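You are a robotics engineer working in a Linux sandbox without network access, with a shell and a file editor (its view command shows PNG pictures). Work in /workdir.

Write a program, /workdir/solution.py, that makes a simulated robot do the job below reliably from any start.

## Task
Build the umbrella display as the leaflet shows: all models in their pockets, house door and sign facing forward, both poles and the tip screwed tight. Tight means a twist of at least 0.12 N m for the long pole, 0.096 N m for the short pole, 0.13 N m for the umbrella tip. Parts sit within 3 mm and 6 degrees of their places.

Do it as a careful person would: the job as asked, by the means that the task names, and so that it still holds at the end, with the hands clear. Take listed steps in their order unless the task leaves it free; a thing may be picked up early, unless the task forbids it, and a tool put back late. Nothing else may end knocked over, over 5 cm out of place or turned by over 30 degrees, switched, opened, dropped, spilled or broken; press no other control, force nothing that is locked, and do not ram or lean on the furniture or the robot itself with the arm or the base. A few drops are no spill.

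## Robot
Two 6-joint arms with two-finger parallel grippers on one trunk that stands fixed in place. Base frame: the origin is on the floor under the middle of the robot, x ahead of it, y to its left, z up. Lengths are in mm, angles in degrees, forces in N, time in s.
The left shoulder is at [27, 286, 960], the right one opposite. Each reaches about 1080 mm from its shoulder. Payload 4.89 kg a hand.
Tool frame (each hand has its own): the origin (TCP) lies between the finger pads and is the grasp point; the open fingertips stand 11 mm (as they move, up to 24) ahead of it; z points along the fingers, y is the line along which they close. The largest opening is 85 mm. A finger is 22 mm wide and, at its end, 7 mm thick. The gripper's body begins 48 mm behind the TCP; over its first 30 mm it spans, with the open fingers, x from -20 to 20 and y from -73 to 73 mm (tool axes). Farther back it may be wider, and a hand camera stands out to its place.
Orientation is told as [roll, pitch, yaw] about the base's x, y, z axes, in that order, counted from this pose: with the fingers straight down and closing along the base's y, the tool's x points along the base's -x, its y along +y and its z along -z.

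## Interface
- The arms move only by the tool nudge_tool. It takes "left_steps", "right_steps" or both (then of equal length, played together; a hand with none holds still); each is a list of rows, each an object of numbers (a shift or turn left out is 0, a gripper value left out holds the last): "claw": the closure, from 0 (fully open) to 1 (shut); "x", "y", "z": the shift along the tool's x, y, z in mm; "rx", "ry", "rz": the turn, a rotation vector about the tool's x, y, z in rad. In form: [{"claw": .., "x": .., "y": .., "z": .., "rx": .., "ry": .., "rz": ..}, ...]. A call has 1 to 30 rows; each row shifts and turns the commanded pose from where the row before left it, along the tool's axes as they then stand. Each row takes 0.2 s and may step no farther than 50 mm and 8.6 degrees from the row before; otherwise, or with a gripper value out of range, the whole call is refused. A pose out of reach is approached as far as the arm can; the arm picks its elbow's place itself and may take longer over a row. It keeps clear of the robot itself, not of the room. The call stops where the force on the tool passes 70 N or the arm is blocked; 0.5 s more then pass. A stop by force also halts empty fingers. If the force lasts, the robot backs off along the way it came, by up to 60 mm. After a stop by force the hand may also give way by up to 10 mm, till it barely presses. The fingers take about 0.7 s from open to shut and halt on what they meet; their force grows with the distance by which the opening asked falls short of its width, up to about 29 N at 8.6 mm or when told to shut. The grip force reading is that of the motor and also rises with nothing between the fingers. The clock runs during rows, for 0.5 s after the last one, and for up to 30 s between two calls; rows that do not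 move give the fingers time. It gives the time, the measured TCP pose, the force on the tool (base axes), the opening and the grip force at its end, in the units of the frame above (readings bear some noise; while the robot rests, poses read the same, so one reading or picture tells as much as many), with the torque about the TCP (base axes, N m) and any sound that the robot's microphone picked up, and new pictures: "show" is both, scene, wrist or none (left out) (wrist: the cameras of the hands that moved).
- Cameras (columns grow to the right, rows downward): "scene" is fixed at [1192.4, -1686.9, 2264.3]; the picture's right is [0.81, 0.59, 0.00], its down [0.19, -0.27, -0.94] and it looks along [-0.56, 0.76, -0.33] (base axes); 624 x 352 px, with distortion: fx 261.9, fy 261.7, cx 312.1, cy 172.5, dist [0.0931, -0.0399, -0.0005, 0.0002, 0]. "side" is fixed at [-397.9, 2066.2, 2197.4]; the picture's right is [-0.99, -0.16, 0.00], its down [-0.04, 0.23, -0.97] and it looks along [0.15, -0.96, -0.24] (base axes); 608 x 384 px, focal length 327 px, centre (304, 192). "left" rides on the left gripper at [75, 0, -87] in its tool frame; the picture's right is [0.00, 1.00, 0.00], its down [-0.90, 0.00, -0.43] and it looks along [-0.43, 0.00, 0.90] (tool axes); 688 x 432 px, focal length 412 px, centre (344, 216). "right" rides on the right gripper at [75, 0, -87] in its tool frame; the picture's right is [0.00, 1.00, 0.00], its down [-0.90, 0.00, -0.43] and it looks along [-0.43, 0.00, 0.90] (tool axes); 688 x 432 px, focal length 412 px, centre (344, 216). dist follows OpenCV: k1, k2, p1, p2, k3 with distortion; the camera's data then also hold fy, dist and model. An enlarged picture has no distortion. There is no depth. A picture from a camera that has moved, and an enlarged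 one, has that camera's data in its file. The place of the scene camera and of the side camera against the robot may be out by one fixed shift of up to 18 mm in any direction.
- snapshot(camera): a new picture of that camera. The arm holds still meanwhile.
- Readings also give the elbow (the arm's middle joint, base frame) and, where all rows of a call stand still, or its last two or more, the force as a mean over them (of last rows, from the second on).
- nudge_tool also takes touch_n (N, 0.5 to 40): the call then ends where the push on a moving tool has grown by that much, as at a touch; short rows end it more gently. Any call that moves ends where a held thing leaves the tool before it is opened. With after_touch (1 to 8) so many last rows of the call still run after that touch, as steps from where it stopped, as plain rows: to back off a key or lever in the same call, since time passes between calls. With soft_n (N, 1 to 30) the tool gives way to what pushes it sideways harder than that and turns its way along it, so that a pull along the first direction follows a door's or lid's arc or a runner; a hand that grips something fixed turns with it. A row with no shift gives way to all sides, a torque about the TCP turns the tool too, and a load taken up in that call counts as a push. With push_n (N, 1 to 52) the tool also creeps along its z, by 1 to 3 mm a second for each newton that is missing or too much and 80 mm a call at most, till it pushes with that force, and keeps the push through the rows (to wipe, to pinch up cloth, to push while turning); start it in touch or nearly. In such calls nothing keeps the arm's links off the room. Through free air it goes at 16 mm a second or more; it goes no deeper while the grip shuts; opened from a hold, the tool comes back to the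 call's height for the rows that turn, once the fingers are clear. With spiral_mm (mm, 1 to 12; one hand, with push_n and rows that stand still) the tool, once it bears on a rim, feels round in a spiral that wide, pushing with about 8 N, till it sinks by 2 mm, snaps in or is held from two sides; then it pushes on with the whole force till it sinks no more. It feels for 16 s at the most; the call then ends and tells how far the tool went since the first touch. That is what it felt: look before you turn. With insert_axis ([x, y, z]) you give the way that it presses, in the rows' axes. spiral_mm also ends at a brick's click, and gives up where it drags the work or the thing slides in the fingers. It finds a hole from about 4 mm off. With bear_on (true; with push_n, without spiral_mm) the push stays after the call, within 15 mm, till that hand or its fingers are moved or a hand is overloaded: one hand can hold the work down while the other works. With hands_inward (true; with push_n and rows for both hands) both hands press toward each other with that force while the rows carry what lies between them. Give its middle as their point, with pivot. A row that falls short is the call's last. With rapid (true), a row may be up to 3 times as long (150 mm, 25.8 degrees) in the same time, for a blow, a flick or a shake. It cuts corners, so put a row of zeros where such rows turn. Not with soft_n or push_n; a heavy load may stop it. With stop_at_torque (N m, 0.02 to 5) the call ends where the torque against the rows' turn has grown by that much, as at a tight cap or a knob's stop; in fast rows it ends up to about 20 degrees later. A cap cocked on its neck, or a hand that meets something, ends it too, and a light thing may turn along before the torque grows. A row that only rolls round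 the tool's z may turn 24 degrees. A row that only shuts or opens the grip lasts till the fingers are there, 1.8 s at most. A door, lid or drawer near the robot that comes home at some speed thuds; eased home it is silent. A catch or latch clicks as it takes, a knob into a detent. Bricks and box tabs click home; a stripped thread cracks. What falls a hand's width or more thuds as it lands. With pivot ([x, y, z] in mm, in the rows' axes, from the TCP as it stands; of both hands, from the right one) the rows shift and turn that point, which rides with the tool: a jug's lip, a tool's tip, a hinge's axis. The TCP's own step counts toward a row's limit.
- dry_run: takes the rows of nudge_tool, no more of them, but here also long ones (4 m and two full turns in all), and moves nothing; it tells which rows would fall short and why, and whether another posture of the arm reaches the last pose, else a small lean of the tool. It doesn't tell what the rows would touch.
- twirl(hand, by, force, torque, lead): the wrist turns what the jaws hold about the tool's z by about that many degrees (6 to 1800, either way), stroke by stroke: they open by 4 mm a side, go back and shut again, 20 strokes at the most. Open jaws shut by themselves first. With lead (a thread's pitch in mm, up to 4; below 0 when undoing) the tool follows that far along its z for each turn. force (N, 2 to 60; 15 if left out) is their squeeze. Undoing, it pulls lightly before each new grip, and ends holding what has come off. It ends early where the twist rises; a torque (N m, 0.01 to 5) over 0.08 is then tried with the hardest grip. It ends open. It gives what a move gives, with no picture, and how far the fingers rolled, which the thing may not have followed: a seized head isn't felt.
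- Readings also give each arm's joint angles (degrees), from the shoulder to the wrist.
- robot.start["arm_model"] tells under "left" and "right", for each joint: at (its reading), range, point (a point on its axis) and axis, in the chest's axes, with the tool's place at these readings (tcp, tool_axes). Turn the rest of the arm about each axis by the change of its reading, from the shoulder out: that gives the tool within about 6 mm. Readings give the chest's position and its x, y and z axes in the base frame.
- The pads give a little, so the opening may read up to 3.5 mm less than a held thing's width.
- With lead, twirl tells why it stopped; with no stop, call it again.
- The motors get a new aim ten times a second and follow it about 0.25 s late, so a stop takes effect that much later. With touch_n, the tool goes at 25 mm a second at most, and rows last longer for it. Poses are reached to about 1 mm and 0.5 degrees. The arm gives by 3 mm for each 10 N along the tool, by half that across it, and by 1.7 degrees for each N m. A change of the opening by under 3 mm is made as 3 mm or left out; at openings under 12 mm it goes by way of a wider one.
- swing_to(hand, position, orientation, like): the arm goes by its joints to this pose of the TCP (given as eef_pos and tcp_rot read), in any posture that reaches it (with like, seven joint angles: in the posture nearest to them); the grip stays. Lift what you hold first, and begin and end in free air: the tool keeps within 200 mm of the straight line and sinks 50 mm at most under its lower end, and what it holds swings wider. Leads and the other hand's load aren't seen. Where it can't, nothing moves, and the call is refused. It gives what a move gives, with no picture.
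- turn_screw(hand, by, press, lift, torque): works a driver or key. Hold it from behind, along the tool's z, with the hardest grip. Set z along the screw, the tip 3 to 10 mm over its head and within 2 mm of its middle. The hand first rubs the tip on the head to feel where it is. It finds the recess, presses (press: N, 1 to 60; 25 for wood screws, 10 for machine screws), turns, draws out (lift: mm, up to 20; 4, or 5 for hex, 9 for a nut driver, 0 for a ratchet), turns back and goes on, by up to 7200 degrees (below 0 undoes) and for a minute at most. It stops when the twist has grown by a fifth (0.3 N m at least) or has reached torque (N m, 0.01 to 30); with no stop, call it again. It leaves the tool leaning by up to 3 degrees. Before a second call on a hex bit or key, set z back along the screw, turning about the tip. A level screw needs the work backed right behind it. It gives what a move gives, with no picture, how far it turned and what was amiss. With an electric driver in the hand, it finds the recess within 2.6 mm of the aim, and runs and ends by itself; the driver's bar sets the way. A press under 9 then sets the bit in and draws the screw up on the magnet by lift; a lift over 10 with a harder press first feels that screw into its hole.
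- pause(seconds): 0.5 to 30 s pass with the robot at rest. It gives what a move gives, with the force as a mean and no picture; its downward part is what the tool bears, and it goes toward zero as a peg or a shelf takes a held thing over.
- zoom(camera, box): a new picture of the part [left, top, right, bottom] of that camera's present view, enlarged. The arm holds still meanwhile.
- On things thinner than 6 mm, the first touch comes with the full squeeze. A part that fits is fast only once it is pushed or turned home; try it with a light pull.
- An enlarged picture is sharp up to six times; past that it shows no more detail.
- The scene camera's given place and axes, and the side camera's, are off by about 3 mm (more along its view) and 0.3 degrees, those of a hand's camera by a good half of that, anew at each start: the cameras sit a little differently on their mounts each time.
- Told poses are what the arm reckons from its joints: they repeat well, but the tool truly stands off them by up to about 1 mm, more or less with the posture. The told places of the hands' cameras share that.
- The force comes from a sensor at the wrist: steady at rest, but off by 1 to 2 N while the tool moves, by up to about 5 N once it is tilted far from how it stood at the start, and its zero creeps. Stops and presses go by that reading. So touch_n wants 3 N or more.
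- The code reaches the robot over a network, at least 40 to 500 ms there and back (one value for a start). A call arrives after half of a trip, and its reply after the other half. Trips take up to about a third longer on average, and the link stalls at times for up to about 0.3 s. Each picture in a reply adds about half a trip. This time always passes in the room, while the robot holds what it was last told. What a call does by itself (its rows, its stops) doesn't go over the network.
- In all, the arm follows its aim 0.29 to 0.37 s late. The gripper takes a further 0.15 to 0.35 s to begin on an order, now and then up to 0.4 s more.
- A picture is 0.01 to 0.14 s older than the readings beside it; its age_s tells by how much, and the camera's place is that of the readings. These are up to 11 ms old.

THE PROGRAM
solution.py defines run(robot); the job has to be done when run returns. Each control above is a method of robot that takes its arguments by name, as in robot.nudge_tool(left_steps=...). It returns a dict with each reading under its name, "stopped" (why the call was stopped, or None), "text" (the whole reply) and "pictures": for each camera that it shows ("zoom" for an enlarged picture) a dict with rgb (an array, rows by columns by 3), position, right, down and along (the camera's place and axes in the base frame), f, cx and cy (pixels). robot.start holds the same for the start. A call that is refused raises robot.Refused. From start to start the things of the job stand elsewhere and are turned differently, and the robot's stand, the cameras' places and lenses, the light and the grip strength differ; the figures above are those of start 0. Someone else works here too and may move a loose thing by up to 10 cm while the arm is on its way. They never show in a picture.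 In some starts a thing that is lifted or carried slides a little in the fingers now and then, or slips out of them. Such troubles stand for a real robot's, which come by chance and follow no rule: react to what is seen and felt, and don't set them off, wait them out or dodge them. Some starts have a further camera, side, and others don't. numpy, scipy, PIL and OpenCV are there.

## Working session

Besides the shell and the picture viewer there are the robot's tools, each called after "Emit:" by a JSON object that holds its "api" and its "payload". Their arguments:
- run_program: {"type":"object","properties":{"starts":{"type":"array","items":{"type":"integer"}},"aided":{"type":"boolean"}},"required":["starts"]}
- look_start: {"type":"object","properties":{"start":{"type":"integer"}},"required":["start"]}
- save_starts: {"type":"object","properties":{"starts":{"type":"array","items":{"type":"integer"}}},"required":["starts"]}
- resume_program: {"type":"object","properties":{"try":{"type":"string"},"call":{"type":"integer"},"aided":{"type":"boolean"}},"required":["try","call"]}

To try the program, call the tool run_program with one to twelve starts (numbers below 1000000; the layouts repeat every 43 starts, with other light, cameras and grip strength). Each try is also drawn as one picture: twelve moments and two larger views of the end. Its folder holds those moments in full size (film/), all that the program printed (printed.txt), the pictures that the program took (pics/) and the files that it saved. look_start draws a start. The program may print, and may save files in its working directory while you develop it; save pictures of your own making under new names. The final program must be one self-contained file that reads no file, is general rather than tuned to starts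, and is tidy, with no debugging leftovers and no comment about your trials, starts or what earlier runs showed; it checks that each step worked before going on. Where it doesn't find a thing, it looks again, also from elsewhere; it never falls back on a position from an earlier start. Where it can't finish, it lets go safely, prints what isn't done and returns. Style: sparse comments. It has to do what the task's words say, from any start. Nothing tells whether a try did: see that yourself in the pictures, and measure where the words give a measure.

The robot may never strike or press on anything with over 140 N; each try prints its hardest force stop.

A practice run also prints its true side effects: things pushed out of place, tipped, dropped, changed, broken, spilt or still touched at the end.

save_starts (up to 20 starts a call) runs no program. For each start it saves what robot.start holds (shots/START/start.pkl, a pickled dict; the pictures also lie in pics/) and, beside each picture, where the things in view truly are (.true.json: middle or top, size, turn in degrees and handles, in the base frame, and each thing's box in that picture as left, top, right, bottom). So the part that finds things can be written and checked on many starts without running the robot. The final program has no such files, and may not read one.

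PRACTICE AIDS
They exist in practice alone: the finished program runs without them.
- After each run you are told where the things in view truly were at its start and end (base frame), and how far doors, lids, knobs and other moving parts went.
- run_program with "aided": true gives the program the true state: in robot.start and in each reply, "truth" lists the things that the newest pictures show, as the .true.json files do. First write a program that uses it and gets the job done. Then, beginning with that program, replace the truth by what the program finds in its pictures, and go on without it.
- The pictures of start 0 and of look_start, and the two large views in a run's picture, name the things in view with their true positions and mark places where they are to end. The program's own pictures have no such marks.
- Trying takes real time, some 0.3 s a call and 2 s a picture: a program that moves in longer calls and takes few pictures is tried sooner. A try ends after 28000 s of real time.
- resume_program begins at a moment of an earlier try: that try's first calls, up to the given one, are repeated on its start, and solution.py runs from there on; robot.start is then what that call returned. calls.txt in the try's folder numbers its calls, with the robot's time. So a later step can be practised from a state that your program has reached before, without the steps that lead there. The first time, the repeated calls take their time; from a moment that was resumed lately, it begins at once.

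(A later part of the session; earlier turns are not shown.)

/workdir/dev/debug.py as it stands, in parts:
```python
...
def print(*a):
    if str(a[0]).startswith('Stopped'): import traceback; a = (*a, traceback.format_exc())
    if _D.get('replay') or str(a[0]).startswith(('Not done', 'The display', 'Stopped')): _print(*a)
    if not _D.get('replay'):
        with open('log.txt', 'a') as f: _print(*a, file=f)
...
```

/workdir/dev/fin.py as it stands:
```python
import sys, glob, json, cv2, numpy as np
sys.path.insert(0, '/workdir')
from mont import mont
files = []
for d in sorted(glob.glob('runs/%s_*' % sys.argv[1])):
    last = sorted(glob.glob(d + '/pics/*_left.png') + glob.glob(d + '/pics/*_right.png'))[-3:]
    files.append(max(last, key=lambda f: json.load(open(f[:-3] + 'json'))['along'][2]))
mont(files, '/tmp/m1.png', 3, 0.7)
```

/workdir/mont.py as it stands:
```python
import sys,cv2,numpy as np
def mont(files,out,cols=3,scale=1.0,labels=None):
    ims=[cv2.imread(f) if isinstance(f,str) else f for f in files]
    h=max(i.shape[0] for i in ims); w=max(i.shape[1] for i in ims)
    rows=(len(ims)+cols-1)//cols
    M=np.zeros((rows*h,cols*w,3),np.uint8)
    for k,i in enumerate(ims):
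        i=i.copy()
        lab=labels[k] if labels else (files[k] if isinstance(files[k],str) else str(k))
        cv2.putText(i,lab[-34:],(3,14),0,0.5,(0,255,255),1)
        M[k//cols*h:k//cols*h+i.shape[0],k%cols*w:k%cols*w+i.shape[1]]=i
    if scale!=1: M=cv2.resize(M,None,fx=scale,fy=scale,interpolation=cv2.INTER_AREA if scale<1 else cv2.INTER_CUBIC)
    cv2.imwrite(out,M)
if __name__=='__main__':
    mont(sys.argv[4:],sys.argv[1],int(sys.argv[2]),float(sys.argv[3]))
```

```bash
cd /workdir && cat src/f_job.py
```

```text
# ---------------------------------------------------------------- the job

LENS = np.array([75.0, 0, -87])
TIGHT = 0.16  # N m, above what any of the threads needs
ATTEMPTS = 16
NEIGHBOUR_TRAY = 70  # mm by which the next station's small things reach beyond it
SHADE = 135  # mm round the stud in which the canopy keeps the hand from the table
PECKS = [(0, 0), (1.3, 0), (-1.3, 0), (0.6, 1.2), (-0.6, -1.2), (-0.6, 1.2), (0.6, -1.2),
         (2.6, 0), (-2.6, 0), (0, 2.3), (0, -2.3), (4, 0), (-4, 0)]  # mm along and across the line of sight


class Job:
    def __init__(self, robot):
        self.robot = robot
        self.arms = self.left, self.right = Arm(robot, 'left'), Arm(robot, 'right')
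        self.base, self.board = make_base(), make_board()
        self.models, self.umbrella = make_models(), make_umbrella()
        self.parts = self.models + self.umbrella
        self.base.fixed = True
        self.leaflet, self.neighbour = make_surroundings()
        self.kit = [self.base, self.board, *self.parts]
        self.things = [*self.kit, self.leaflet, self.neighbour]
        self.clutter = np.zeros(MAP_SIZE, bool)
        self.table_top = self.current = self.seen_from_above = None
        self.rooms, self.misses = {}, 0

    def scene(self, *without):
        loads = [(arm.load.model, arm.at @ arm.hold) for arm in self.arms if arm.load and arm.load not in without]
        return [(t.model, t.pose) for t in self.things if t.pose is not None and t not in without] + loads

    def room(self, *without):
        placed = [t for t in self.things if t.pose is not None and t not in without]
        key = tuple((t.name, t.pose.round(2).tobytes()) for t in placed)
        if key not in self.rooms:
            self.rooms = {key: Room([(t.model, t.pose) for t in placed], self.clutter)}
        return self.rooms[key]

    # ---- moving

    def travel(self, arm, goal):
        way = route(arm, self.room(), goal)
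        if way is None:
            raise Trouble('no clear way for the %s hand' % arm.hand)
        stopped = arm.follow(way)
        if stopped:
            raise Trouble(stopped)

    def park(self, arm):
        home = shift(400, 620 * arm.side, 1100) @ turn('z', 25 * arm.side) @ DOWN
        if gap(arm.at, home) > 10:
            self.travel(arm, home)

    def go(self, arm, goal):
        self.park(self.right if arm is self.left else self.left)
        self.travel(arm, goal)

    def rise(self, arm, height=HOVER):
        reachable = [h for h in (height, height * 0.7, height * 0.4) if arm.joints(shift(z=h) @ arm.aim, 4) is not None]
        stopped = arm.line(shift(z=max(reachable, default=20)) @ arm.aim, 10)
        if stopped not in (None, FELL_SHORT):
            raise Trouble(stopped)

    def let_go(self, arm):
        part = arm.load
        part.pose, arm.load = arm.at @ arm.hold, None
        arm.grip(arm.grip_width + 6)
        self.rise(arm)

    # ---- looking

    def snap(self, arm):
        return View(self.robot.snapshot(camera=arm.hand)['pictures'][arm.hand], arm)

    def look(self, arm, part=None):
        """A new view; things other than the part that it shows to have moved are found again."""
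        view = self.snap(arm)
        self.track_base(view)
        for thing in [self.board, *self.parts]:
            if thing is part or thing.fixed or thing.pose is None:
                continue
            others = self.scene(thing)
            score, shown = agreement([view], thing.model, thing.pose, others)
            if shown > 0.6 and score < 0.15:
                score, T = search(thing, [view], others, self.hints(thing))
                if score > GOOD + 0.1:
                    thing.pose = T
        return view

    def hints(self, thing):
        poses = [] if thing.pose is None else [thing.pose]
        if thing is self.current:
            poses += self.seats(thing)[:1]
        if thing.pegged and self.board.pose is not None:
            poses += [self.board.pose @ shift(x, 0, 10) for x in (-PEG_STEP, 0, PEG_STEP)]
        return poses

    def stack(self):
        return [self.base] + [part for part in self.umbrella if part.fixed]

    def move_base(self, T):
        move = T @ inv(self.base.pose)
        for thing in self.things:
            if thing.fixed:
                thing.pose = twist(untwist(move @ thing.pose))

    def level_base(self, T):
        self.move_base(shift(*T[:2, 3], TABLE) @ turn('z', heading(T)))

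    def fit_base(self, views, reaches=(4, 2, 1, 0.6), arm=None):
        """Fits the base and the stack on its stud to the views; returns how well each view bears that out."""
        stack = self.stack()
        self.level_base(self.base.pose)
        spread = (5, 5, 0.3, 0.1, 0.1, 3) if arm else (4, 4, 0.7, 0.2, 0.2, 3)
        own = [(t.model, t.pose) for t in stack]
        self.move_base(align(views, own, self.scene(*stack), self.base.pose, spread, reaches, arm) @ self.base.pose)
        seen = [[agreement([view], t.model, t.pose, self.scene(t)) for t in stack if t.wide] for view in views]
        return [max((score for score, shown in row if shown > 0.2), default=None) for row in seen]

    def track_base(self, view):
        """Follows the base, which stands loose, as far as the view shows it."""
        before = self.base.pose
        score, = self.fit_base([view])
        if score is not None and score < 0.7:  # it may have settled on a neighbouring edge
            near = score, self.base.pose
            wider, = self.fit_base([view], (10, 7, 4, 2, 1, 0.6))
            score, T = (wider, self.base.pose) if (wider or 0) > score + 0.2 else near
            self.move_base(T)
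        if score is not None and score < 0.3:
            found, T = search(self.base, [view], self.scene(*[t for t in self.things if t.fixed]))
            if found > 0.3:
                self.level_base(T)
                score, = self.fit_base([view])
        if score is None or score < 0.3:
            self.move_base(before)
        if score is not None and score < 0.15:
            raise BaseLost('the base is not where it was')

    def sweep(self, round_):
        """Views of the whole work top; later rounds look from other sides."""
        views = []
        stations = (320, 480, 640, 800) if round_ == 0 else (780, 620, 460)
        for x, (arm, y) in product(stations, ((self.left, 280), (self.right, -110))):
            yaw = (0, 100, -100)[round_ % 3]
            self.travel(arm, shift(x, y + 60 * arm.side * (round_ > 0), 1080) @ turn('z', yaw) @ DOWN)
            views.append(self.snap(arm))
        return views

    def calibrate(self, arm):
        """Finds how the camera truly sits on the hand, from views all round the base."""
        for _ in range(3):
            options = list(vantages(arm, self.room(), self.base.pose[:3, 3] + (0, 0, BASE_TOP), 180, (0, 15, 30, 45)))
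            views = []
            for T in sorted(diverse(options, 6), key=lambda T: arm.joints(T)[5]):
                self.go(arm, T)
                views.append(self.snap(arm))
            before = arm.lens_fix
            scores = [s or 0 for s in self.fit_base(views, (8, 4, 2, 1, 0.6, 0.6), arm)]
            if len(scores) > 2 and min(scores) > 0.12 and np.median(scores) > 0.35:
                arm.calibrated, self.seen_from_above = True, self.base.pose
                return views
            arm.lens_fix = before
            self.find_base()
        raise Trouble('the camera could not be calibrated')

    def find_base(self):
        others = self.scene(*[t for t in self.things if t.fixed])
        views = []
        for round_ in range(3):
            views += self.sweep(round_)
            for arm in self.arms:
                if arm.table_colour is None:
                    arm.table_colour = np.median([v.rgb[:300:4, ::4] for v in views if v.arm is arm], axis=(0, 1, 2))
            score, T = search(self.base, views, others)
            if score > 0.25:
                if self.base.pose is None:
                    self.base.pose = T
                self.level_base(T)
                return views
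        raise Trouble('the base was not found')

    def survey(self):
        views = self.find_base()
        own = [(self.base.model, self.base.pose)]
        for arm in self.arms:
            its_views = [v for v in views if v.arm is arm]
            align(its_views, own, [], self.base.pose, (1, 1, 0.1, 0.1, 0.1, 0.3), (8, 4, 2, 1), arm)
        self.leaflet.pose = find_leaflet(views, self.base.pose, self.scene())
        self.neighbour.pose = self.base.pose @ shift(NEIGHBOUR_TRAY)
        for round_ in range(3):
            missing = sorted((t for t in self.kit if t.pose is None), key=lambda t: -t.model.radius)
            latest = self.sweep(round_) if missing and round_ else views
            for thing in missing:
                self.find(thing, latest, 0.3)
        self.neighbour.pose = self.base.pose
        self.clutter, self.rooms = find_clutter(views, self.scene()), {}
        corners = np.vstack([apply(t.pose, t.model.corners) for t in self.kit if t.pose is not None])
        self.table_top = cv2.convexHull((corners[:, 1::-1] - MAP_ORIGIN[::-1]).astype(np.int32))
        self.calibrate(self.left)

    def find(self, thing, views, least):
        """Searches the views for the thing, upright first; its pose is taken over if it scores more than least."""
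        others, hints, perch = self.scene(thing), self.hints(thing), self.perch(thing)

        def loosened(score, T):
            if T is None:
                return score, T
            free, U = refine(thing, T, views, others, LEANING)
            return (free, U) if free > score + (angle(T, U) / 100 - 0.02 if len(views) == 2 else 0.1) else (score, T)

        score, T = loosened(*search(thing, views, others, hints))
        if len(thing.rests) > 1 and (score < 0.65 or T[2, 2] < 0.95 or thing.model.radius < 20):
            score, T = best_of((score, T), loosened(*search(thing, views, others, hints, thing.rests)))
        if perch:
            raised = [shift(z=perch) @ rest for rest in thing.rests]
            score, T = best_of((score, T), loosened(*search(thing, views, others, (), raised)))
        if score < 0.65 and thing is self.current:
            propped = loosened(*search(thing, views, others, (), thing.props, LEANING))
            score, T = propped if propped[0] > score + 0.1 else (score, T)
        if score > 0 and thing.torque and T[2, 2] < 0.85:
            score, T = best_of((score, T), loosened(*refine(thing, thing.flipped(T), views, others)))
        if thing.key == WHITE:  # the table and the floor fit that paint too
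            score -= 0.25 * (1 - score)
        if score > least:
            thing.pose = T
        return score

    def view_of(self, part, stand_off, earlier):
        """Takes a view of the part from the best side that the earlier views have not used."""
        centre = apply(part.pose, part.model.centre)
        targets = apply(part.pose, part.skin[::max(len(part.skin) // 50, 1)])
        others, options = self.scene(part), []
        for arm in self.arms:
            for lean, T in vantages(arm, self.room(), centre, stand_off):
                eye = apply(T, LENS)
                distances = norm(targets - eye)
                hidden = (cast(eye, (targets - eye) / distances[:, None], others)[0] < distances - 1).mean()
                cost = lean / 15 + 6 * hidden + angle(T, arm.at) / 200 + gap(T, arm.at) / 600 + 1.5 * (arm.side < 0)
                cost += sum(max(0, 3 - norm(eye - v.lens[:3, 3]) / 50) for v in earlier)
                if part.two_faced:
                    cost -= 6 * min(abs((centre - eye) @ part.pose[:3, Y]) / norm(centre - eye), 0.55)
                options.append((cost, arm, T))
        if not options:
            if stand_off > 350:
                raise Trouble('no camera gets a view of the %s' % part.name)
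            return self.view_of(part, stand_off + 50, earlier)
        _, arm, T = min(options, key=lambda o: o[0])
        self.go(arm, T)
        if arm.width < 80:
            arm.grip(85)
        return self.look(arm, part)

    def inspect(self, part):
        """Looks till two near views agree on the part's pose, wherever it has got to."""
        near = 75 + part.model.radius * 0.8
        for round_ in range(4):
            views, seen, misses = [], [], 0
            while part.pose is not None and len(views) < 8 and misses < 4:
                stand_off, before = 260 if misses == 2 else near, part.pose
                views.append(self.view_of(part, stand_off, views[-3:]))
                pair = [*seen[-1:], views[-1]]
                if seen and self.find(part, pair, GOOD) > GOOD and self.sure(part, pair):
                    return pair
                if self.find(part, views[-1:], 0.35) <= 0.35:
                    misses += 1
                elif gap(before, part.pose) > 60 or stand_off > near:
                    seen, misses = [], 0
                else:
                    seen.append(views[-1])
            part.pose = None
            if round_ < 3:
                self.find(part, self.sweep(round_), 0.3)
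        raise Stuck('the %s was not found' % part.name)

    def sure(self, part, views):
        others = self.scene(part)
        if min(agreement([view], part.model, part.pose, others)[0] for view in views) < 0.33:
            return False
        if part.torque and part.pose[2, 2] < 0.85:
            ends = [refine(part, T, views, others)[0] for T in (part.pose, part.flipped(part.pose))]
            return ends[0] > ends[1] + 0.03
        return not part.two_faced or facing(part, part.pose, views, others) > 35

    def fit_hold(self, arm, view, move, spread, reaches):
        """Agreement and hold that fit the view, from the present hold moved about the pads; z is up."""
        part, across = arm.load, view.tool[:3, Y]
        ahead = np.cross(across, UP) / norm(np.cross(across, UP))
        pads = apply(view.tool, (0, 0, fingertip(arm.width) - 8))
        frame = pose(pads, np.column_stack([ahead, across, np.cross(ahead, across)]))
        others, start = self.scene(part), frame @ move @ inv(frame) @ view.tool @ arm.hold
        T = align([view], [(part.model, start)], others, frame, spread, reaches) @ start
        if not part.period:
            T = T @ turn('z', -heading(inv(start) @ T))
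        return agreement([view], part.model, T, others)[0], inv(view.tool) @ T

    def check_hold(self, arm):
        """Measures the load anew: sideways always, as the fingers have play, else if it has slid.
        Returns the new view, or None if the load is not to be made out in it."""
        part, view = arm.load, self.look(arm)
        if abs(arm.width - arm.grip_width) > 3:
            raise Trouble('the %s has slipped from its grip' % part.name)

        def best(moves, spread, reaches):
            trials = [self.fit_hold(arm, view, move, spread, reaches) for move in moves]
            return max(trials, key=lambda t: t[0] - gap(t[1], arm.hold) / 100 - angle(t[1], arm.hold) / 100)
< truncated lines 307-446 >
...of the part."""
        score, T = refine(part, part.pose, views, self.scene(part), (3, 3, 0.4, 0.5, 0.5, 4))
        if score < 0.3 or gap(T, part.pose) > 6:
            raise Trouble('the %s has moved' % part.name)
        move = T @ inv(part.pose)
        centre = apply(part.pose, part.model.centre)
        part.pose = T
        return pose(apply(move, centre)) @ turn('z', heading(move)) @ pose(-centre) @ pick

    def take(self, part, plan):
        arm, pick, part.pose = plan.arm, plan.pick, plan.lying
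        ideal = inv(pick) @ part.pose
        top = apply(part.pose, part.model.corners)[:, 2].max()
        height = max(top + 8 - (pick @ shift(z=fingertip(plan.grip.width)))[2, 3], 30)
        arm.grip(plan.opening)
        self.go(arm, shift(z=min(height, HOVER)) @ pick)
        pick = self.follow_up(part, pick, [self.look(arm, part)])
        arm.toward(shift(z=arm.at[2, 3] - pick[2, 3]) @ pick, 5)
        if arm.toward(pick, 4, touch_n=6):
            if arm.at[2, 3] - pick[2, 3] > 2:
                raise Trouble('the fingers met something on the way to the %s' % part.name)
            pick = shift(z=arm.at[2, 3] + 1 - pick[2, 3]) @ pick
        view = self.look(arm, part)
        better = self.follow_up(part, pick, [view])
        arm.settle(shift(*(better - pick)[:2, 3]) @ pick)
        arm.grip(0)
        if not -4.5 < arm.width - plan.grip.width < 3:
            arm.grip(plan.opening)
            raise Trouble('the fingers did not shut on the %s as they should' % part.name)
        slip = untwist(inv(arm.at) @ levelled(part, part.pose) @ inv(ideal)) * (1, 0, 1, 0, 1, 0)
        arm.load, arm.hold, arm.grip_width, part.pose = part, twist(slip) @ ideal, arm.width, None
        arm.lay, arm.hold_view = pose(rot=plan.lying[:3, :3]), self.snap(arm)
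        arm.hold = self.fit_hold(arm, arm.hold_view, np.eye(4), (1, 0.8, 0.12, 0.2, 0.3, 1), (2.5, 1.5, 0.8, 0.6))[1]
        self.rise(arm, 30)

    def lower(self, arm, depth, force=4, step=1.2):
        """Lowers the hand by that much or to a touch; returns whether it touched."""
        return arm.line(shift(z=-depth) @ arm.aim, step, touch_n=force)

    def ease(self, arm, free):
        """Gives way to what pushes on the hand, but for a light bearing."""
        for _ in range(4):
            push = arm.force - free
            push[2] = max(push[2] - 2, 0)
            if norm(push) < 2:
                return
            arm.line(pose(push * (0.17, 0.17, 0.22)) @ arm.aim, 1)

    def is_caught(self, arm, free):
        """Whether the load is held from both sides, as by a stud in its bore."""
        middle, pushes = arm.aim, []
        for side in (1, -1):
            arm.line(middle @ shift(y=2 * side), 1, rest=3)
            pushes.append((free - arm.force) @ middle[:3, Y] * side)
        arm.line(middle, 1)
        return min(pushes) > 1 and sum(pushes) > 3.5

    def bring(self, arm, goals, height):
        """Brings the load over the best of the goals and measures it there; returns that goal's index."""
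        part = arm.load
        for _ in range(3):
            roll = arm.joints(arm.aim, 4)
            options = goals()
            goal = placing(arm, self.room(), part, arm.hold, arm.grip_width, options, 0 if roll is None else roll[5])[1]
            if goal is None:
                raise Trouble('the %s can not be set down as it is held' % part.name)
            index = next(i for i, G in enumerate(options) if G is goal)
            over = shift(z=height) @ goal @ inv(arm.hold)
            self.go(arm, self.beside(arm, over) if part.wide and height > 40 else over)
            self.check_hold(arm)
            now = shift(z=height) @ goals()[index] @ inv(arm.hold)
            if gap(now, over) < 5 and angle(now, over) < 3:
                if gap(arm.at, now) > 20:
                    self.travel(arm, now)
                return index
        raise Trouble('the %s keeps moving' % part.name)

    def beside(self, arm, T):
        """A pose near T from which the camera sees the base past a wide load."""
        options = [T @ shift(y=side) for side in (150, -150)]
        options = [U for U in options if arm.joints(U) is not None and route(arm, self.room(), U)
                   and self.room().above(apply(U @ arm.hold, arm.load.skin), 25, 10)]
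        return min(options, key=lambda U: gap(U, arm.at), default=T)

    def set_down(self, arm, goals):
        goal = goals[self.bring(arm, lambda: goals, 25)]
        free = arm.force
        if not arm.toward(shift(z=5) @ goal @ inv(arm.hold), 4, touch_n=5):
            self.lower(arm, 12)
        self.ease(arm, free)
        self.let_go(arm)

    def insert(self, arm, part):
        """Sets the load into its place, feeling along the line of sight, where one camera is least sure."""
        index = self.bring(arm, lambda: self.seats(part), part.entry + 22)

        def over(height):
            return shift(z=height) @ self.seats(part)[index] @ inv(arm.hold)

        arm.toward(over(part.entry + 20), 5)
        sight = (apply(over(0), arm.hold[:3, 3]) - apply(over(0), LENS)) * (1, 1, 0)
        sight /= norm(sight)
        for along, across in PECKS:
            aside = pose(sight * along + np.cross(UP, sight) * across)
            if arm.toward(aside @ over(part.entry + 7), 3, touch_n=5):
                raise Trouble('the %s met something above its place' % part.name)
            view = self.check_hold(arm)
            if view is None:
                raise Trouble('the %s is not seen in the hand' % part.name)
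            arm.settle(aside @ self.seat_shift(view, sight) @ over(part.entry + 3), arm.hold[:3, 3])
            free = arm.force
            if self.sink(arm, part, lambda: arm.at[2, 3] - over(0)[2, 3], free):
                self.ease(arm, free)
                if part.stacked and part.period:
                    self.true_up(arm, self.seats(part)[index])
                self.let_go(arm)
                return
            arm.line(shift(z=over(part.entry + 6)[2, 3] - arm.at[2, 3]) @ arm.aim, 3)
        raise Trouble('the %s does not go in' % part.name)

    def sink(self, arm, part, short, free):
        """Lowers the load from just above its place; returns whether it went in."""
        if part.torque:
            self.lower(arm, short() + 5, 3, 0.5)
            self.ease(arm, free)
            return self.is_caught(arm, free)
        self.lower(arm, short() + 6)
        if short() > 2:
            self.lower(arm, short() + 4, 9)
            self.ease(arm, free)
        if 2 < short() < part.entry - 4:
            arm.press(8, 2)
            self.ease(arm, free)
        return short() < 2.8 or part.entry - short() > 7

    def true_up(self, arm, goal):
        """Turns the load about its stud to face as the goal does."""
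        self.check_hold(arm)
        T = arm.at @ arm.hold
        error = heading(inv(T) @ goal)
        if abs(error) > 1.2:
            arm.toward(T @ turn('z', error) @ inv(arm.hold))

    def screw(self, part):
        """Takes hold of a part that stands on its thread, from straight above, and tightens it."""
        grip, room = part.grips[0], self.room(part)
        above = max(self.offset(part, part.pose)[1], 0)
        reach = shift(z=above - THREAD_RUN + grip.point[2] - grip.depths[0] + fingertip(grip.width)) @ DOWN
        for arm in self.arms:
            goal = placing(arm, room, part, inv(reach), grip.width + 6, self.seats(part))[1]
            if goal is not None:
                break
        else:
            raise Trouble('no hand reaches over the %s' % part.name)
        spot = inv(self.base.pose) @ goal @ reach
        arm.grip(grip.width + 14)
        self.go(arm, shift(z=HOVER) @ goal @ reach)
        self.look(arm, part)
        arm.toward(shift(z=HOVER - 2) @ self.base.pose @ spot, 5)
        if arm.toward(self.base.pose @ spot, 4, touch_n=5):
            raise Trouble('the fingers met something beside the %s' % part.name)
        arm.settle(self.base.pose @ spot)
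        arm.grip(0)
        if abs(arm.width - grip.width) > 4:
            arm.grip(grip.width + 14)
            raise Trouble('the fingers did not find the %s' % part.name)
        part.tight = self.twirl(arm, part) or self.twirl(arm, part)
        part.pose = self.base.pose @ part.seat
        for clamped in self.stack():
            if clamped.lead and part.tight:
                self.square(arm, clamped)
        arm.grip(grip.width + 14)
        self.rise(arm)

    def square(self, arm, part):
        """Screwing can turn back the pole that bears the part; turning the screw on firms it and brings both round.
        One such step is made in any case, unless the part has already been dragged past square."""
        for limit in (-2, *[2.5] * 6):
            score, T = refine(part, part.pose, [self.snap(arm)], self.scene(part), (1, 1, 0.5, 0.3, 0.3, 6))
            if score < GOOD:
                return
            part.pose = self.seated(part, T)
            if self.offset(part, T)[3] < limit:
                return
            arm.grip(0)
            arm.line(arm.aim @ turn('z', 3))

    def twirl(self, arm, part):
        """Screws the part on by some three turns; returns whether a twist that is tight enough ended that."""
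        reply = arm.read(self.robot.twirl(hand=arm.hand, by=1020, force=15, torque=part.torque, lead=PITCH))
        arm.aim = arm.at.copy()
        why = reply['stopped'] or ''
        reached = re.search(r'about ([\d.]+) N m', why)
        return 'torque asked for' in why or bool(reached and float(reached[1]) >= TIGHT)

    def recover(self):
        """Gets the hands free and clear after a trouble."""
        for arm in self.arms:
            arm.resync()
            if arm.load and arm.width < arm.grip_width - 8:
                part, arm.load = arm.load, None
                part.pose = arm.at @ arm.hold
                if gap(part.pose, self.seats(part)[0]) > 15:
                    part.pose = shift(*part.pose[:2, 3], support(part.pose[:3, 3], self.scene(part)))
            if arm.at[2, 3] < 1000:
                self.rise(arm)
            if arm.load:
                arm.grip_width = arm.width
                self.put_down(arm)

    def put_down(self, arm):
        """Lays the load on free table in any way that its hold allows."""
        part = arm.load
        goals = self.stopovers(part, part.rests + [part.on_table(arm.lay)], 2)
        for lift in (0, 4, 10, 20):
            raised = [shift(z=lift) @ goal for goal in goals]
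            if placing(arm, self.room(), part, arm.hold, arm.grip_width, raised)[1] is not None:
                break
        self.set_down(arm, raised)

    def advance(self, part):
        """Looks at the part and takes the next step that it needs; returns whether it needed none."""
        views = self.inspect(part)
        if self.is_home(part) and (part.tight or not part.torque):
            self.fit_base(views)
            part.fixed, self.seen_from_above = True, self.base.pose
            if part.stacked:
                part.pose = self.seated(part, part.pose)
        elif self.is_on_thread(part):
            self.screw(part)
        else:
            self.transfer(part, *self.choose(part))
        return part.fixed

    def withdraw(self, part):
        """Looks at the part and moves it off other parts and away from the stud; returns whether it lay so already."""
        self.inspect(part)
        if not self.is_shaded(part) and not self.perch(part):
            return True
        self.transfer(part, self.plan_stopover(part), False)
        return False

    def persist(self, step, part):
        """Repeats the step, recovering from troubles, till it is done; returns whether it is."""
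        self.current, trouble, patience, done = part, None, ATTEMPTS, False
        while patience > 0 and not done:
            patience -= 1
            try:
                if trouble:
                    self.recover()
                if isinstance(trouble, BaseLost):
                    self.find_base()
                trouble = None
                done = step(part)
            except (Trouble, self.robot.Refused) as why:
                print('%s: %s' % (part.name, why))
                trouble = why
                patience -= 4 * isinstance(why, Stuck)
        if trouble:
            self.recover()
        return done

    def install(self, part):
        return part.fixed or self.persist(self.advance, part)

    def review(self, parts):
        """Looks at the display from three sides; a part not seen in its place no longer counts as done."""
        views = []
        for _ in range(3):
            views.append(self.view_of(self.base, 200, views))
        for part in parts:
            if part.fixed:
                others = self.scene(part)
                score, shown = agreement(views, part.model, part.pose, others)
                better, T = refine(part, part.pose, views, others)
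                beside, _, _, spin = self.offset(part, T)
                in_place = beside < 3 and min(abs(spin), 180 - abs(spin)) < 6 if better > GOOD else score > 0.2
                part.fixed = in_place or shown < 0.5

    def crown(self, canopy, tip):
        """Puts on the canopy and the tip; the canopy comes off again if the tip has got under it."""
        for round_ in range(2):
            self.persist(self.withdraw, tip)
            if not self.install(canopy) or self.install(tip):
                return
            if round_ == 0 and self.is_shaded(tip) and tip.pose[2, 3] < canopy.pose[2, 3]:
                canopy.fixed = False
                self.persist(self.withdraw, canopy)

    def build(self):
        """The leaflet's steps in order; the models are checked before the canopy covers them, and at the end."""
        self.survey()
        for part in filter(self.perch, self.parts):
            self.persist(self.withdraw, part)
        *stem, canopy, tip = self.umbrella
        for round_ in range(2):
            for part in self.models + stem:
                if not self.install(part) and part.stacked:
                    return
            if round_ == 0:
                self.review(self.models)
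        self.crown(canopy, tip)
        standing = [part for part in self.models if part.fixed]
        self.review(self.parts)
        for part in standing:
            self.install(part)

    def empty_hands(self):
        for arm in self.arms:
            if arm.load:
                arm.resync()
                self.lower(arm, 300, step=5)
                self.let_go(arm)

    def retire(self):
        for arm in self.arms:
            self.park(arm)


def run(robot):
    job = Job(robot)
    for step in (job.build, job.recover, job.empty_hands, job.retire):
        try:
            step()
        except Exception as why:
            print('Stopped:', why)
    missing = [part.name for part in job.parts if not part.fixed]
    print('Not done: ' + ', '.join(missing) if missing else 'The display is built.')
```

```bash
cd /workdir && sed -n 300,450p src/f_job.py
```

```text
        part, view = arm.load, self.look(arm)
        if abs(arm.width - arm.grip_width) > 3:
            raise Trouble('the %s has slipped from its grip' % part.name)

        def best(moves, spread, reaches):
            trials = [self.fit_hold(arm, view, move, spread, reaches) for move in moves]
            return max(trials, key=lambda t: t[0] - gap(t[1], arm.hold) / 100 - angle(t[1], arm.hold) / 100)

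        still = stayed(arm.hold_view, view, part.model, arm.hold) > 0.6
        before = agreement([view], part.model, view.tool @ arm.hold, self.scene(part))[0]
        score, hold = best([shift(y=y) for y in (0, 1.3, -1.3)], (0.03, 1, 0.03, 0.4, 0.03, 0.03), (2, 1.2, 0.6, 0.6))
        if score > before - 0.03:
            arm.hold, before = hold, score
        if not still:
            moves = [shift(z=z) @ turn('y', a) for z, a in product((0, -4, -8, 4), (0, -7, 7))]
            score, hold = best(moves, (0.12, 0.4, 3, 0.5, 2, 5), (4, 2, 1, 0.6, 0.6))
            if score > max(before + 0.1 + angle(hold, arm.hold) / 100, 0.4):
                arm.hold, arm.hold_view = hold, view
            elif before < 0.08:
                return None
        return view

    def seat_shift(self, view, sight):
        """How far the base and its topmost stud stand beside their reckoned place.
        A level view can't tell how far off they are, so there the last look from above counts."""
        frame = pose(self.base.pose[:3, 3], np.column_stack([sight, np.cross(UP, sight), UP]))
        move = np.eye(4)

        def fitted(things, spread, reaches):
            own = [(t.model, move @ t.pose) for t in things]
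            return align([view], own, self.scene(*things), frame, (*spread, 0.01, 0.01, 0.01), reaches) @ move

        if view.lens[2, 2] > -0.6:
            drift = (self.seen_from_above - self.base.pose)[:3, 3]
            move = pose(sight * (drift @ sight) * (norm(drift) < 7))
            move = fitted(self.stack(), (0.05, 2, 0.5), (4, 2, 1, 0.6))
        for pole in [part for part in self.stack() if part.torque][-1:]:
            move = fitted([pole], (0.5, 0.5, 0.1), (1.2, 0.8, 0.6))
        return shift(*move[:2, 3])

    # ---- handling

    def seats(self, part):
        """The poses in which the part may be let go on the base; a thread holds it above its seat."""
        seat = self.base.pose @ part.seat @ shift(z=THREAD_RUN if part.torque else 0)
        return [seat @ turn('z', yaw + part.lead) for yaw in range(0, 360, part.period or 10)]

    def seated(self, part, T):
        """The part's seat, turned as T is."""
        seat = self.base.pose @ part.seat
        return seat @ turn('z', heading(inv(seat) @ T))

    def offset(self, part, T):
        """How far T is beside and above the part's seat, how far it leans and how far it is turned."""
        E = inv(self.base.pose @ part.seat) @ T
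        spin = (heading(E) + part.period / 2) % part.period - part.period / 2 if part.period else 0
        return norm(E[:2, 3]), E[2, 3], math.degrees(math.acos(min(E[2, 2], 1))), spin

    def is_home(self, part):
        beside, above, lean, spin = self.offset(part, part.pose)
        return beside < 2.3 and -3 < above < 2 and lean < 4 and abs(spin - part.lead) < 5.5

    def is_on_thread(self, part):
        beside, above, lean, _ = self.offset(part, part.pose)
        return part.torque and beside < 2.5 and -2 < above < THREAD_RUN + 2.2 and lean < 12

    def is_shaded(self, part):
        return part.pose is not None and self.offset(part, part.pose)[0] < SHADE

    def perch(self, part):
        """The height of the loose part on which this one lies; 0 if there is none."""
        loose = [other for other in self.parts if other is not part and other.pose is not None and not other.fixed]
        below = [other for other in loose if part.pose is not None and lies_on(part, other)]
        return max((apply(t.pose, t.model.corners)[:, 2].max() - TABLE for t in below), default=0)

    def stopovers(self, part, rests, count):
        """Poses on free table, handy for both arms."""
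        free = np.zeros(MAP_SIZE, np.uint8)
        cv2.fillConvexPoly(free, self.table_top, 1)
        room = cv2.distanceTransform((self.room(part).heights[1] <= TABLE).astype(np.uint8), cv2.DIST_L2, 5)
        reach = norm(part.model.corners - part.model.centre).max()
        x, y = np.mgrid[:MAP_SIZE[0], :MAP_SIZE[1]] + MAP_ORIGIN[:, None, None]
        from_stud = norm(np.dstack([x, y]) - apply(self.base.pose, (0, STUD_Y, 0))[:2])
        cost = np.hypot(x - 520, y - 60) / 8 + np.maximum(reach + 55 - room, 0)
        cost += 3 * np.maximum(SHADE + 25 - from_stud, 0)
        cost[(cv2.distanceTransform(free, cv2.DIST_L2, 5) < 0.6 * reach + 5) | (room < reach + 6)] = np.inf
        goals = []
        for _ in range(count):
            cell = np.unravel_index(cost.argmin(), cost.shape)
            if np.isfinite(cost[cell]):
                for rest, yaw in product(rests, range(0, 360, 30)):
                    middle = apply(rest, part.model.centre)
                    goals.append(shift(x[cell], y[cell], TABLE) @ turn('z', yaw) @ shift(-middle[0], -middle[1]) @ rest)
                cost[np.hypot(x - x[cell], y - y[cell]) < 70] = np.inf
        return goals

    def plan_stopover(self, part):
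        """A move to where the part can be taken better: upright if possible, else one turn nearer to that."""
        room, upright = self.room(part), self.stopovers(part, part.rests[:1] + part.rocks, 2)
        plan = part.name != 'tip' and plan_move(self.arms, room, part, part.pose, upright)
        goals = self.stopovers(part, part.rests[1:], 1)
        while not plan and goals:
            plan = plan_move(self.arms, room, part, part.pose, goals)
            if plan is None:
                break
            if not any(plan_move(self.arms, room, part, plan.goal, onward) for onward in (self.seats(part), upright)):
                goals, plan = [G for G in goals if G is not plan.goal], None
        return plan

    def choose(self, part):
        """The next move for the part, if there is one, and whether it leads straight to its place."""
        plan = plan_move(self.arms, self.room(part), part, part.pose, self.seats(part))
        if plan and plan.cost < (6 if part.rocks else 12):
            return plan, True
        detour = self.plan_stopover(part)
        if plan and not (detour and detour.cost + 3 <= plan.cost):
            return plan, True
        return detour, False

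    def transfer(self, part, plan, direct):
        part.tight = False
        if plan is None or self.misses >= 3:
            self.misses = 0
            self.drag(part)
        elif direct and not plan.arm.calibrated:
            self.calibrate(plan.arm)
        else:
            self.misses += 1
            self.take(part, plan)
            self.misses = 0
            if direct:
                self.insert(plan.arm, part)
            else:
                self.set_down(plan.arm, [plan.goal])

    def drag(self, part):
        """Draws a part that the fingers can't get round away from its neighbours."""
        arm, T, move = plan_drag(self.arms, self.room(part), part)
        arm.grip(0)
        self.go(arm, shift(z=HOVER) @ T)
        if not arm.toward(shift(z=6) @ T, 4, touch_n=5) and self.lower(arm, 12):
            arm.line(move @ arm.aim, 2, push_n=5, insert_axis=arm.downward())
            arm.resync()
        self.rise(arm)

    def follow_up(self, part, pick, views):
        """The pick pose put right by new views of the part."""
        score, T = refine(part, part.pose, views, self.scene(part), (3, 3, 0.4, 0.5, 0.5, 4))
        if score < 0.3 or gap(T, part.pose) > 6:
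            raise Trouble('the %s has moved' % part.name)
        move = T @ inv(part.pose)
```

```bash
cd /workdir && ls runs/061_start319 && cat runs/061_start319/printed.txt && ls runs/061_start319/pics | wc -l && cat runs/061_start319/calls.txt | awk '{print substr($0,1,150)}' | head -220
```

```text
calls.txt
film
film.png
pics
printed.txt
solution.py
sign: the sign has moved
car: the car has moved
The display is built.
278
1 3.4 s nudge_tool
2 3.6 s snapshot
3 6.2 s nudge_tool
4 6.4 s snapshot
5 8.2 s nudge_tool
6 8.4 s snapshot
7 10.2 s nudge_tool
8 10.4 s snapshot
9 12.3 s nudge_tool
10 12.4 s snapshot
11 14.3 s nudge_tool
12 14.4 s snapshot
13 16.5 s nudge_tool
14 16.6 s snapshot
15 18.7 s nudge_tool
16 18.9 s snapshot
17 48.8 s nudge_tool
18 55.0 s nudge_tool
19 55.2 s snapshot
20 58.8 s nudge_tool
21 58.9 s snapshot
22 60.9 s nudge_tool
23 61.1 s snapshot
24 64.3 s nudge_tool
25 64.5 s snapshot
26 67.2 s nudge_tool
27 67.3 s snapshot
28 70.8 s nudge_tool
29 70.9 s snapshot
30 74.4 s nudge_tool
31 74.5 s snapshot
32 82.4 s nudge_tool
33 82.6 s snapshot
34 86.2 s nudge_tool
35 90.1 s nudge_tool
36 90.4 s snapshot
37 91.8 s nudge_tool
38 94.4 s nudge_tool
39 94.5 s snapshot
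40 95.9 s nudge_tool
41 97.0 s nudge_tool
42 98.2 s nudge_tool
43 100.2 s nudge_tool
44 100.4 s snapshot
45 102.2 s nudge_tool
46 106.8 s nudge_tool
47 106.9 s snapshot
48 108.4 s nudge_tool
49 110.4 s nudge_tool
50 110.5 s snapshot
51 112.0 s nudge_tool
52 113.1 s nudge_tool
53 114.3 s nudge_tool
54 115.5 s nudge_tool
55 118.2 s nudge_tool
56 119.8 s nudge_tool
57 121.8 s nudge_tool
58 125.5 s nudge_tool
59 127.1 s nudge_tool
60 127.2 s snapshot
61 134.1 s nudge_tool
62 134.2 s snapshot
63 138.3 s nudge_tool
64 138.4 s snapshot
65 143.6 s nudge_tool
66 143.7 s snapshot
67 146.6 s nudge_tool
68 148.7 s nudge_tool
69 148.8 s snapshot
70 150.2 s nudge_tool
71 152.8 s nudge_tool
72 153.0 s snapshot
73 154.3 s nudge_tool
74 155.5 s nudge_tool
75 156.7 s nudge_tool
76 158.1 s nudge_tool
77 158.2 s snapshot
78 160.2 s nudge_tool
79 164.7 s nudge_tool
80 164.8 s snapshot
81 166.3 s nudge_tool
82 168.3 s nudge_tool
83 168.4 s snapshot
84 169.9 s nudge_tool
85 171.9 s nudge_tool
86 173.7 s nudge_tool
87 174.9 s nudge_tool
88 176.1 s nudge_tool
89 177.7 s nudge_tool
90 179.6 s nudge_tool
91 181.2 s nudge_tool
92 183.2 s nudge_tool
93 183.4 s snapshot
94 188.8 s nudge_tool
95 188.9 s snapshot
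96 193.3 s nudge_tool
97 193.5 s snapshot
98 200.8 s nudge_tool
99 200.9 s snapshot
100 204.0 s nudge_tool
101 210.9 s nudge_tool
102 214.1 s nudge_tool
103 214.2 s snapshot
104 215.6 s nudge_tool
105 218.2 s nudge_tool
106 218.3 s snapshot
107 219.7 s nudge_tool
108 220.9 s nudge_tool
109 222.1 s nudge_tool
110 223.2 s nudge_tool
111 224.6 s nudge_tool
112 224.8 s snapshot
113 226.5 s nudge_tool
114 233.4 s nudge_tool
115 234.6 s nudge_tool
116 234.7 s snapshot
117 236.7 s nudge_tool
118 238.7 s nudge_tool
119 238.8 s snapshot
120 240.7 s nudge_tool
121 241.9 s nudge_tool
122 243.1 s nudge_tool
123 245.2 s nudge_tool
124 247.7 s nudge_tool
125 249.0 s nudge_tool
126 250.2 s nudge_tool
127 251.4 s nudge_tool
128 252.6 s nudge_tool
129 254.0 s nudge_tool
130 256.0 s nudge_tool
131 259.6 s nudge_tool
132 261.6 s nudge_tool
133 261.8 s snapshot
134 268.5 s nudge_tool
135 268.6 s snapshot
136 271.9 s nudge_tool
137 276.1 s nudge_tool
138 276.2 s snapshot
139 278.5 s nudge_tool
140 282.3 s nudge_tool
141 284.1 s nudge_tool
142 284.2 s snapshot
143 290.6 s nudge_tool
144 290.7 s snapshot
145 294.2 s nudge_tool
146 294.4 s snapshot
147 299.4 s nudge_tool
148 299.6 s snapshot
149 302.4 s nudge_tool
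150 308.4 s nudge_tool
151 308.5 s snapshot
152 310.7 s nudge_tool
153 312.9 s nudge_tool
154 314.5 s nudge_tool
155 314.6 s snapshot
156 320.2 s nudge_tool
157 320.4 s snapshot
158 325.3 s nudge_tool
159 325.4 s snapshot
160 332.4 s nudge_tool
161 339.3 s nudge_tool
162 339.4 s snapshot
163 340.8 s nudge_tool
164 343.4 s nudge_tool
165 343.5 s snapshot
166 345.3 s nudge_tool
167 345.4 s snapshot
168 347.1 s nudge_tool
169 354.1 s nudge_tool
170 355.1 s nudge_tool
171 355.2 s snapshot
172 356.7 s nudge_tool
173 358.7 s nudge_tool
174 358.8 s snapshot
175 360.3 s nudge_tool
176 361.5 s nudge_tool
177 362.7 s nudge_tool
178 365.4 s nudge_tool
179 366.8 s nudge_tool
180 368.8 s nudge_tool
181 370.6 s nudge_tool
182 372.6 s nudge_tool
183 372.7 s snapshot
184 387.1 s nudge_tool
185 387.2 s snapshot
186 409.7 s nudge_tool
187 409.9 s snapshot
188 415.4 s nudge_tool
189 415.6 s snapshot
190 418.4 s nudge_tool
191 423.4 s nudge_tool
192 423.5 s snapshot
193 424.9 s nudge_tool
194 427.5 s nudge_tool
195 427.6 s snapshot
196 429.0 s nudge_tool
197 430.2 s nudge_tool
198 431.8 s nudge_tool
199 431.9 s snapshot
200 433.6 s nudge_tool
201 438.0 s nudge_tool
202 438.1 s snapshot
203 439.7 s nudge_tool
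204 441.7 s nudge_tool
205 441.8 s snapshot
206 443.4 s nudge_tool
207 444.6 s nudge_tool
208 445.8 s nudge_tool
209 446.9 s nudge_tool
210 450.3 s nudge_tool
211 452.1 s nudge_tool
212 456.3 s nudge_tool
213 457.7 s nudge_tool
214 459.6 s nudge_tool
215 461.8 s nudge_tool
216 463.6 s nudge_tool
217 463.8 s snapshot
218 469.4 s nudge_tool
219 469.6 s snapshot
220 477.2 s nudge_tool
```

```bash
cd /workdir && cat /tmp/mm.py; ls runs/061_start319/pics | tr '\n' ' ' | head -c 3500; echo; ls runs/061_start319/film; cat dev/pv.py
```

```text
import sys, glob, cv2
sys.path.insert(0,'/workdir')
from mont import mont
run=sys.argv[1]; ns=sys.argv[2:]
fs=[glob.glob('/workdir/runs/%s/pics/%03d_*.png'%(run,int(n)))[0] for n in ns]
mont([cv2.imread(f)[::-1,::-1].copy() for f in fs],'/tmp/m1.png',3,0.72,[f[-12:] for f in fs])
000_left.json 000_left.png 000_right.json 000_right.png 000_scene.json 000_scene.png 000_side.json 000_side.png 002_left.json 002_left.png 005_right.json 005_right.png 007_left.json 007_left.png 009_right.json 009_right.png 012_left.json 012_left.png 014_right.json 014_right.png 016_left.json 016_left.png 019_right.json 019_right.png 024_left.json 024_left.png 026_left.json 026_left.png 029_left.json 029_left.png 031_left.json 031_left.png 034_left.json 034_left.png 036_left.json 036_left.png 039_left.json 039_left.png 042_left.json 042_left.png 046_left.json 046_left.png 049_left.json 049_left.png 055_left.json 055_left.png 059_left.json 059_left.png 063_left.json 063_left.png 075_left.json 075_left.png 078_left.json 078_left.png 080_left.json 080_left.png 083_left.json 083_left.png 086_left.json 086_left.png 090_left.json 090_left.png 095_left.json 095_left.png 099_left.json 099_left.png 102_left.json 102_left.png 114_left.json 114_left.png 116_left.json 116_left.png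 119_left.json 119_left.png 121_left.json 121_left.png 126_left.json 126_left.png 130_left.json 130_left.png 136_left.json 136_left.png 141_left.json 141_left.png 144_left.json 144_left.png 160_left.json 160_left.png 162_left.json 162_left.png 166_left.json 166_left.png 170_left.json 170_left.png 173_left.json 173_left.png 175_left.json 175_left.png 177_left.json 177_left.png 181_left.json 181_left.png 185_left.json 185_left.png 187_left.json 187_left.png 190_left.json 190_left.png 193_left.json 193_left.png 197_left.json 197_left.png 199_left.json 199_left.png 203_left.json 203_left.png 206_left.json 206_left.png 216_left.json 216_left.png 219_left.json 219_left.png 222_left.json 222_left.png 224_left.json 224_left.png 227_left.json 227_left.png 230_left.json 230_left.png 235_left.json 235_left.png 238_left.json 238_left.png 241_left.json 241_left.png 254_left.json 254_left.png 256_left.json 256_left.png 258_left.json 258_left.png 261_left.json 261_left.png 265_right.json 265_right.png 267_right.json 267_right.png 269_right.json 269_right.png 272_right.json 272_right.png 274_right.json 274_right.png 276_right.json 276_right.png 278_right.json 278_right.png 281_right.json 281_right.png 285_right.json 285_right.png 288_right.json 288_right.png 293_right.json 293_right.png 296_right.json 296_right.png 299_right.json 299_right.png 313_left.json 313_left.png 315_left.json 315_left.png 319_left.json 319_left.png 333_left.json 333_left.png 335_left.json 335_left.png 337_left.json 337_left.png 340_left.json 340_left.png 346_right.json 346_right.png 349_right.json 349_right.png 353_right.json 353_right.png 356_right.json 356_right.png 359_right.json 359_right.png 370_left.json 370_left.png 372_left.json 372_left.png 375_left.json 375_left.png 390_left.json 390_left.png 392_left.json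 392_left.png 394_left.json 394_left.png 397_left.json 397_left.png 399_left.json 399_left.png 401_left.json 401_left.png 403_left.json 403_left.png 405_left.json 405_left.png 408_left.json 408_left.png 411_left.json 411_left.png 414_left.json 414_left.png 416_left.json 416_left.png 419_left.json 419_left.png 423_left.json 423_left.png 433_left.json 433_left.png 439_left.json 439_left.png 445_left.json 445_left.png 447_left.json 447_left.png 449_left.json 449_left.png 451_left.json 451_left.png 456_right.json 456_right.png 459_right.json 459_right.png 466_right.json 466_right.png 470_right.json 470_right.png 473_right.json 473_right.png 484_left.json 484_left.png 486_left.json 486_left.png 489_left.json
00_0s.png
01_61s.png
02_90s.png
03_134s.png
04_193s.png
05_276s.png
06_343s.png
07_482s.png
08_720s.png
09_988s.png
10_1100s.png
11_1306s.png
# loads pictures of any run (aided or not) as Views
import sys, json, glob, pickle, time, os
sys.path.append("/workdir"); from mont import mont
for _f in 'a_head b_shapes b_things c_vision c_world d_arm e_plan f_job'.split():
    exec(open('/workdir/%s/%s.py' % (os.environ.get('SRC', 'src'), _f)).read())
np.set_printoptions(precision=2, suppress=True, linewidth=200)
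from types import SimpleNamespace as NS
MOUNT = pose(LENS, Rotation.from_matrix(np.column_stack([(0, 1, 0), (-0.9012, 0, -0.4334), (-0.4334, 0, 0.9012)])).as_matrix())
def tw(T): return np.r_[T[:3, 3], np.degrees(untwist(T)[3:])].round(1)
class Pics:
    def __init__(s, run):
        s.run = '/workdir/runs/' + run
        s.files = [f for f in sorted(glob.glob(s.run + '/pics/*.png'), key=lambda f: int(f.split('/')[-1].split('_')[0])) if not f.split('/')[-1].startswith('000') and ('left' in f or 'right' in f)]
        s.nums = [int(f.split('/')[-1].split('_')[0]) for f in s.files]
        s.job = Job(NS(start=pickle.load(open('/workdir/shots/0/start.pkl', 'rb')), Refused=KeyError))
        s.arms = {a.hand: a for a in s.job.arms}
        for h, a in s.arms.items():
            a.table_colour = np.median([cv2.imread(f)[:300:4, ::4, ::-1] for f in s.files[:8] if h in f.split('/')[-1]], axis=(0, 1, 2))
    def view(s, n, width=85):
        f = s.files[s.nums.index(n)]; p = json.load(open(f[:-4] + '.json')); p['rgb'] = cv2.imread(f)[:, :, ::-1]
        a = s.arms['left' if 'left' in f.split('/')[-1] else 'right']; a.width = width
        a.at = pose(p['position'], Rotation.from_matrix(np.column_stack([p[k] for k in ('right', 'down', 'along')])).as_matrix()) @ inv(MOUNT)
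        v = View(p, a); v.n = n
        return v
    def survey(s):
        J = s.job; views = [s.view(n) for n in s.nums[:8]]
        J.sweep = lambda r: views
        def cal(arm):
            vs = [s.view(n) for n in s.nums[8:14]]; J.fit_base(vs, (8, 4, 2, 1, 0.6, 0.6), arm); J.seen_from_above = J.base.pose
        J.calibrate = cal
        J.survey(); s.sv = views
        return J
def overlay(view, scene, k=1):
    im = cv2.resize(view.rgb[:, :, ::-1].copy(), None, fx=k, fy=k, interpolation=cv2.INTER_CUBIC)
    for i, own in enumerate(scene):
        p = outline(view, [own], scene[:i] + scene[i + 1:])[0]
        for u in view.project(p) if len(p) else []: cv2.circle(im, tuple(int(round(c)) for c in (u + 0.5) * k - 0.5), 0, (255, 0, 255), -1)
    return im
```

```bash
cd /workdir && python dev/fin.py 061 && python -c "
import cv2; print(cv2.imread('/tmp/m1.png').shape)"
```

```text
(1210, 1445, 3)
```

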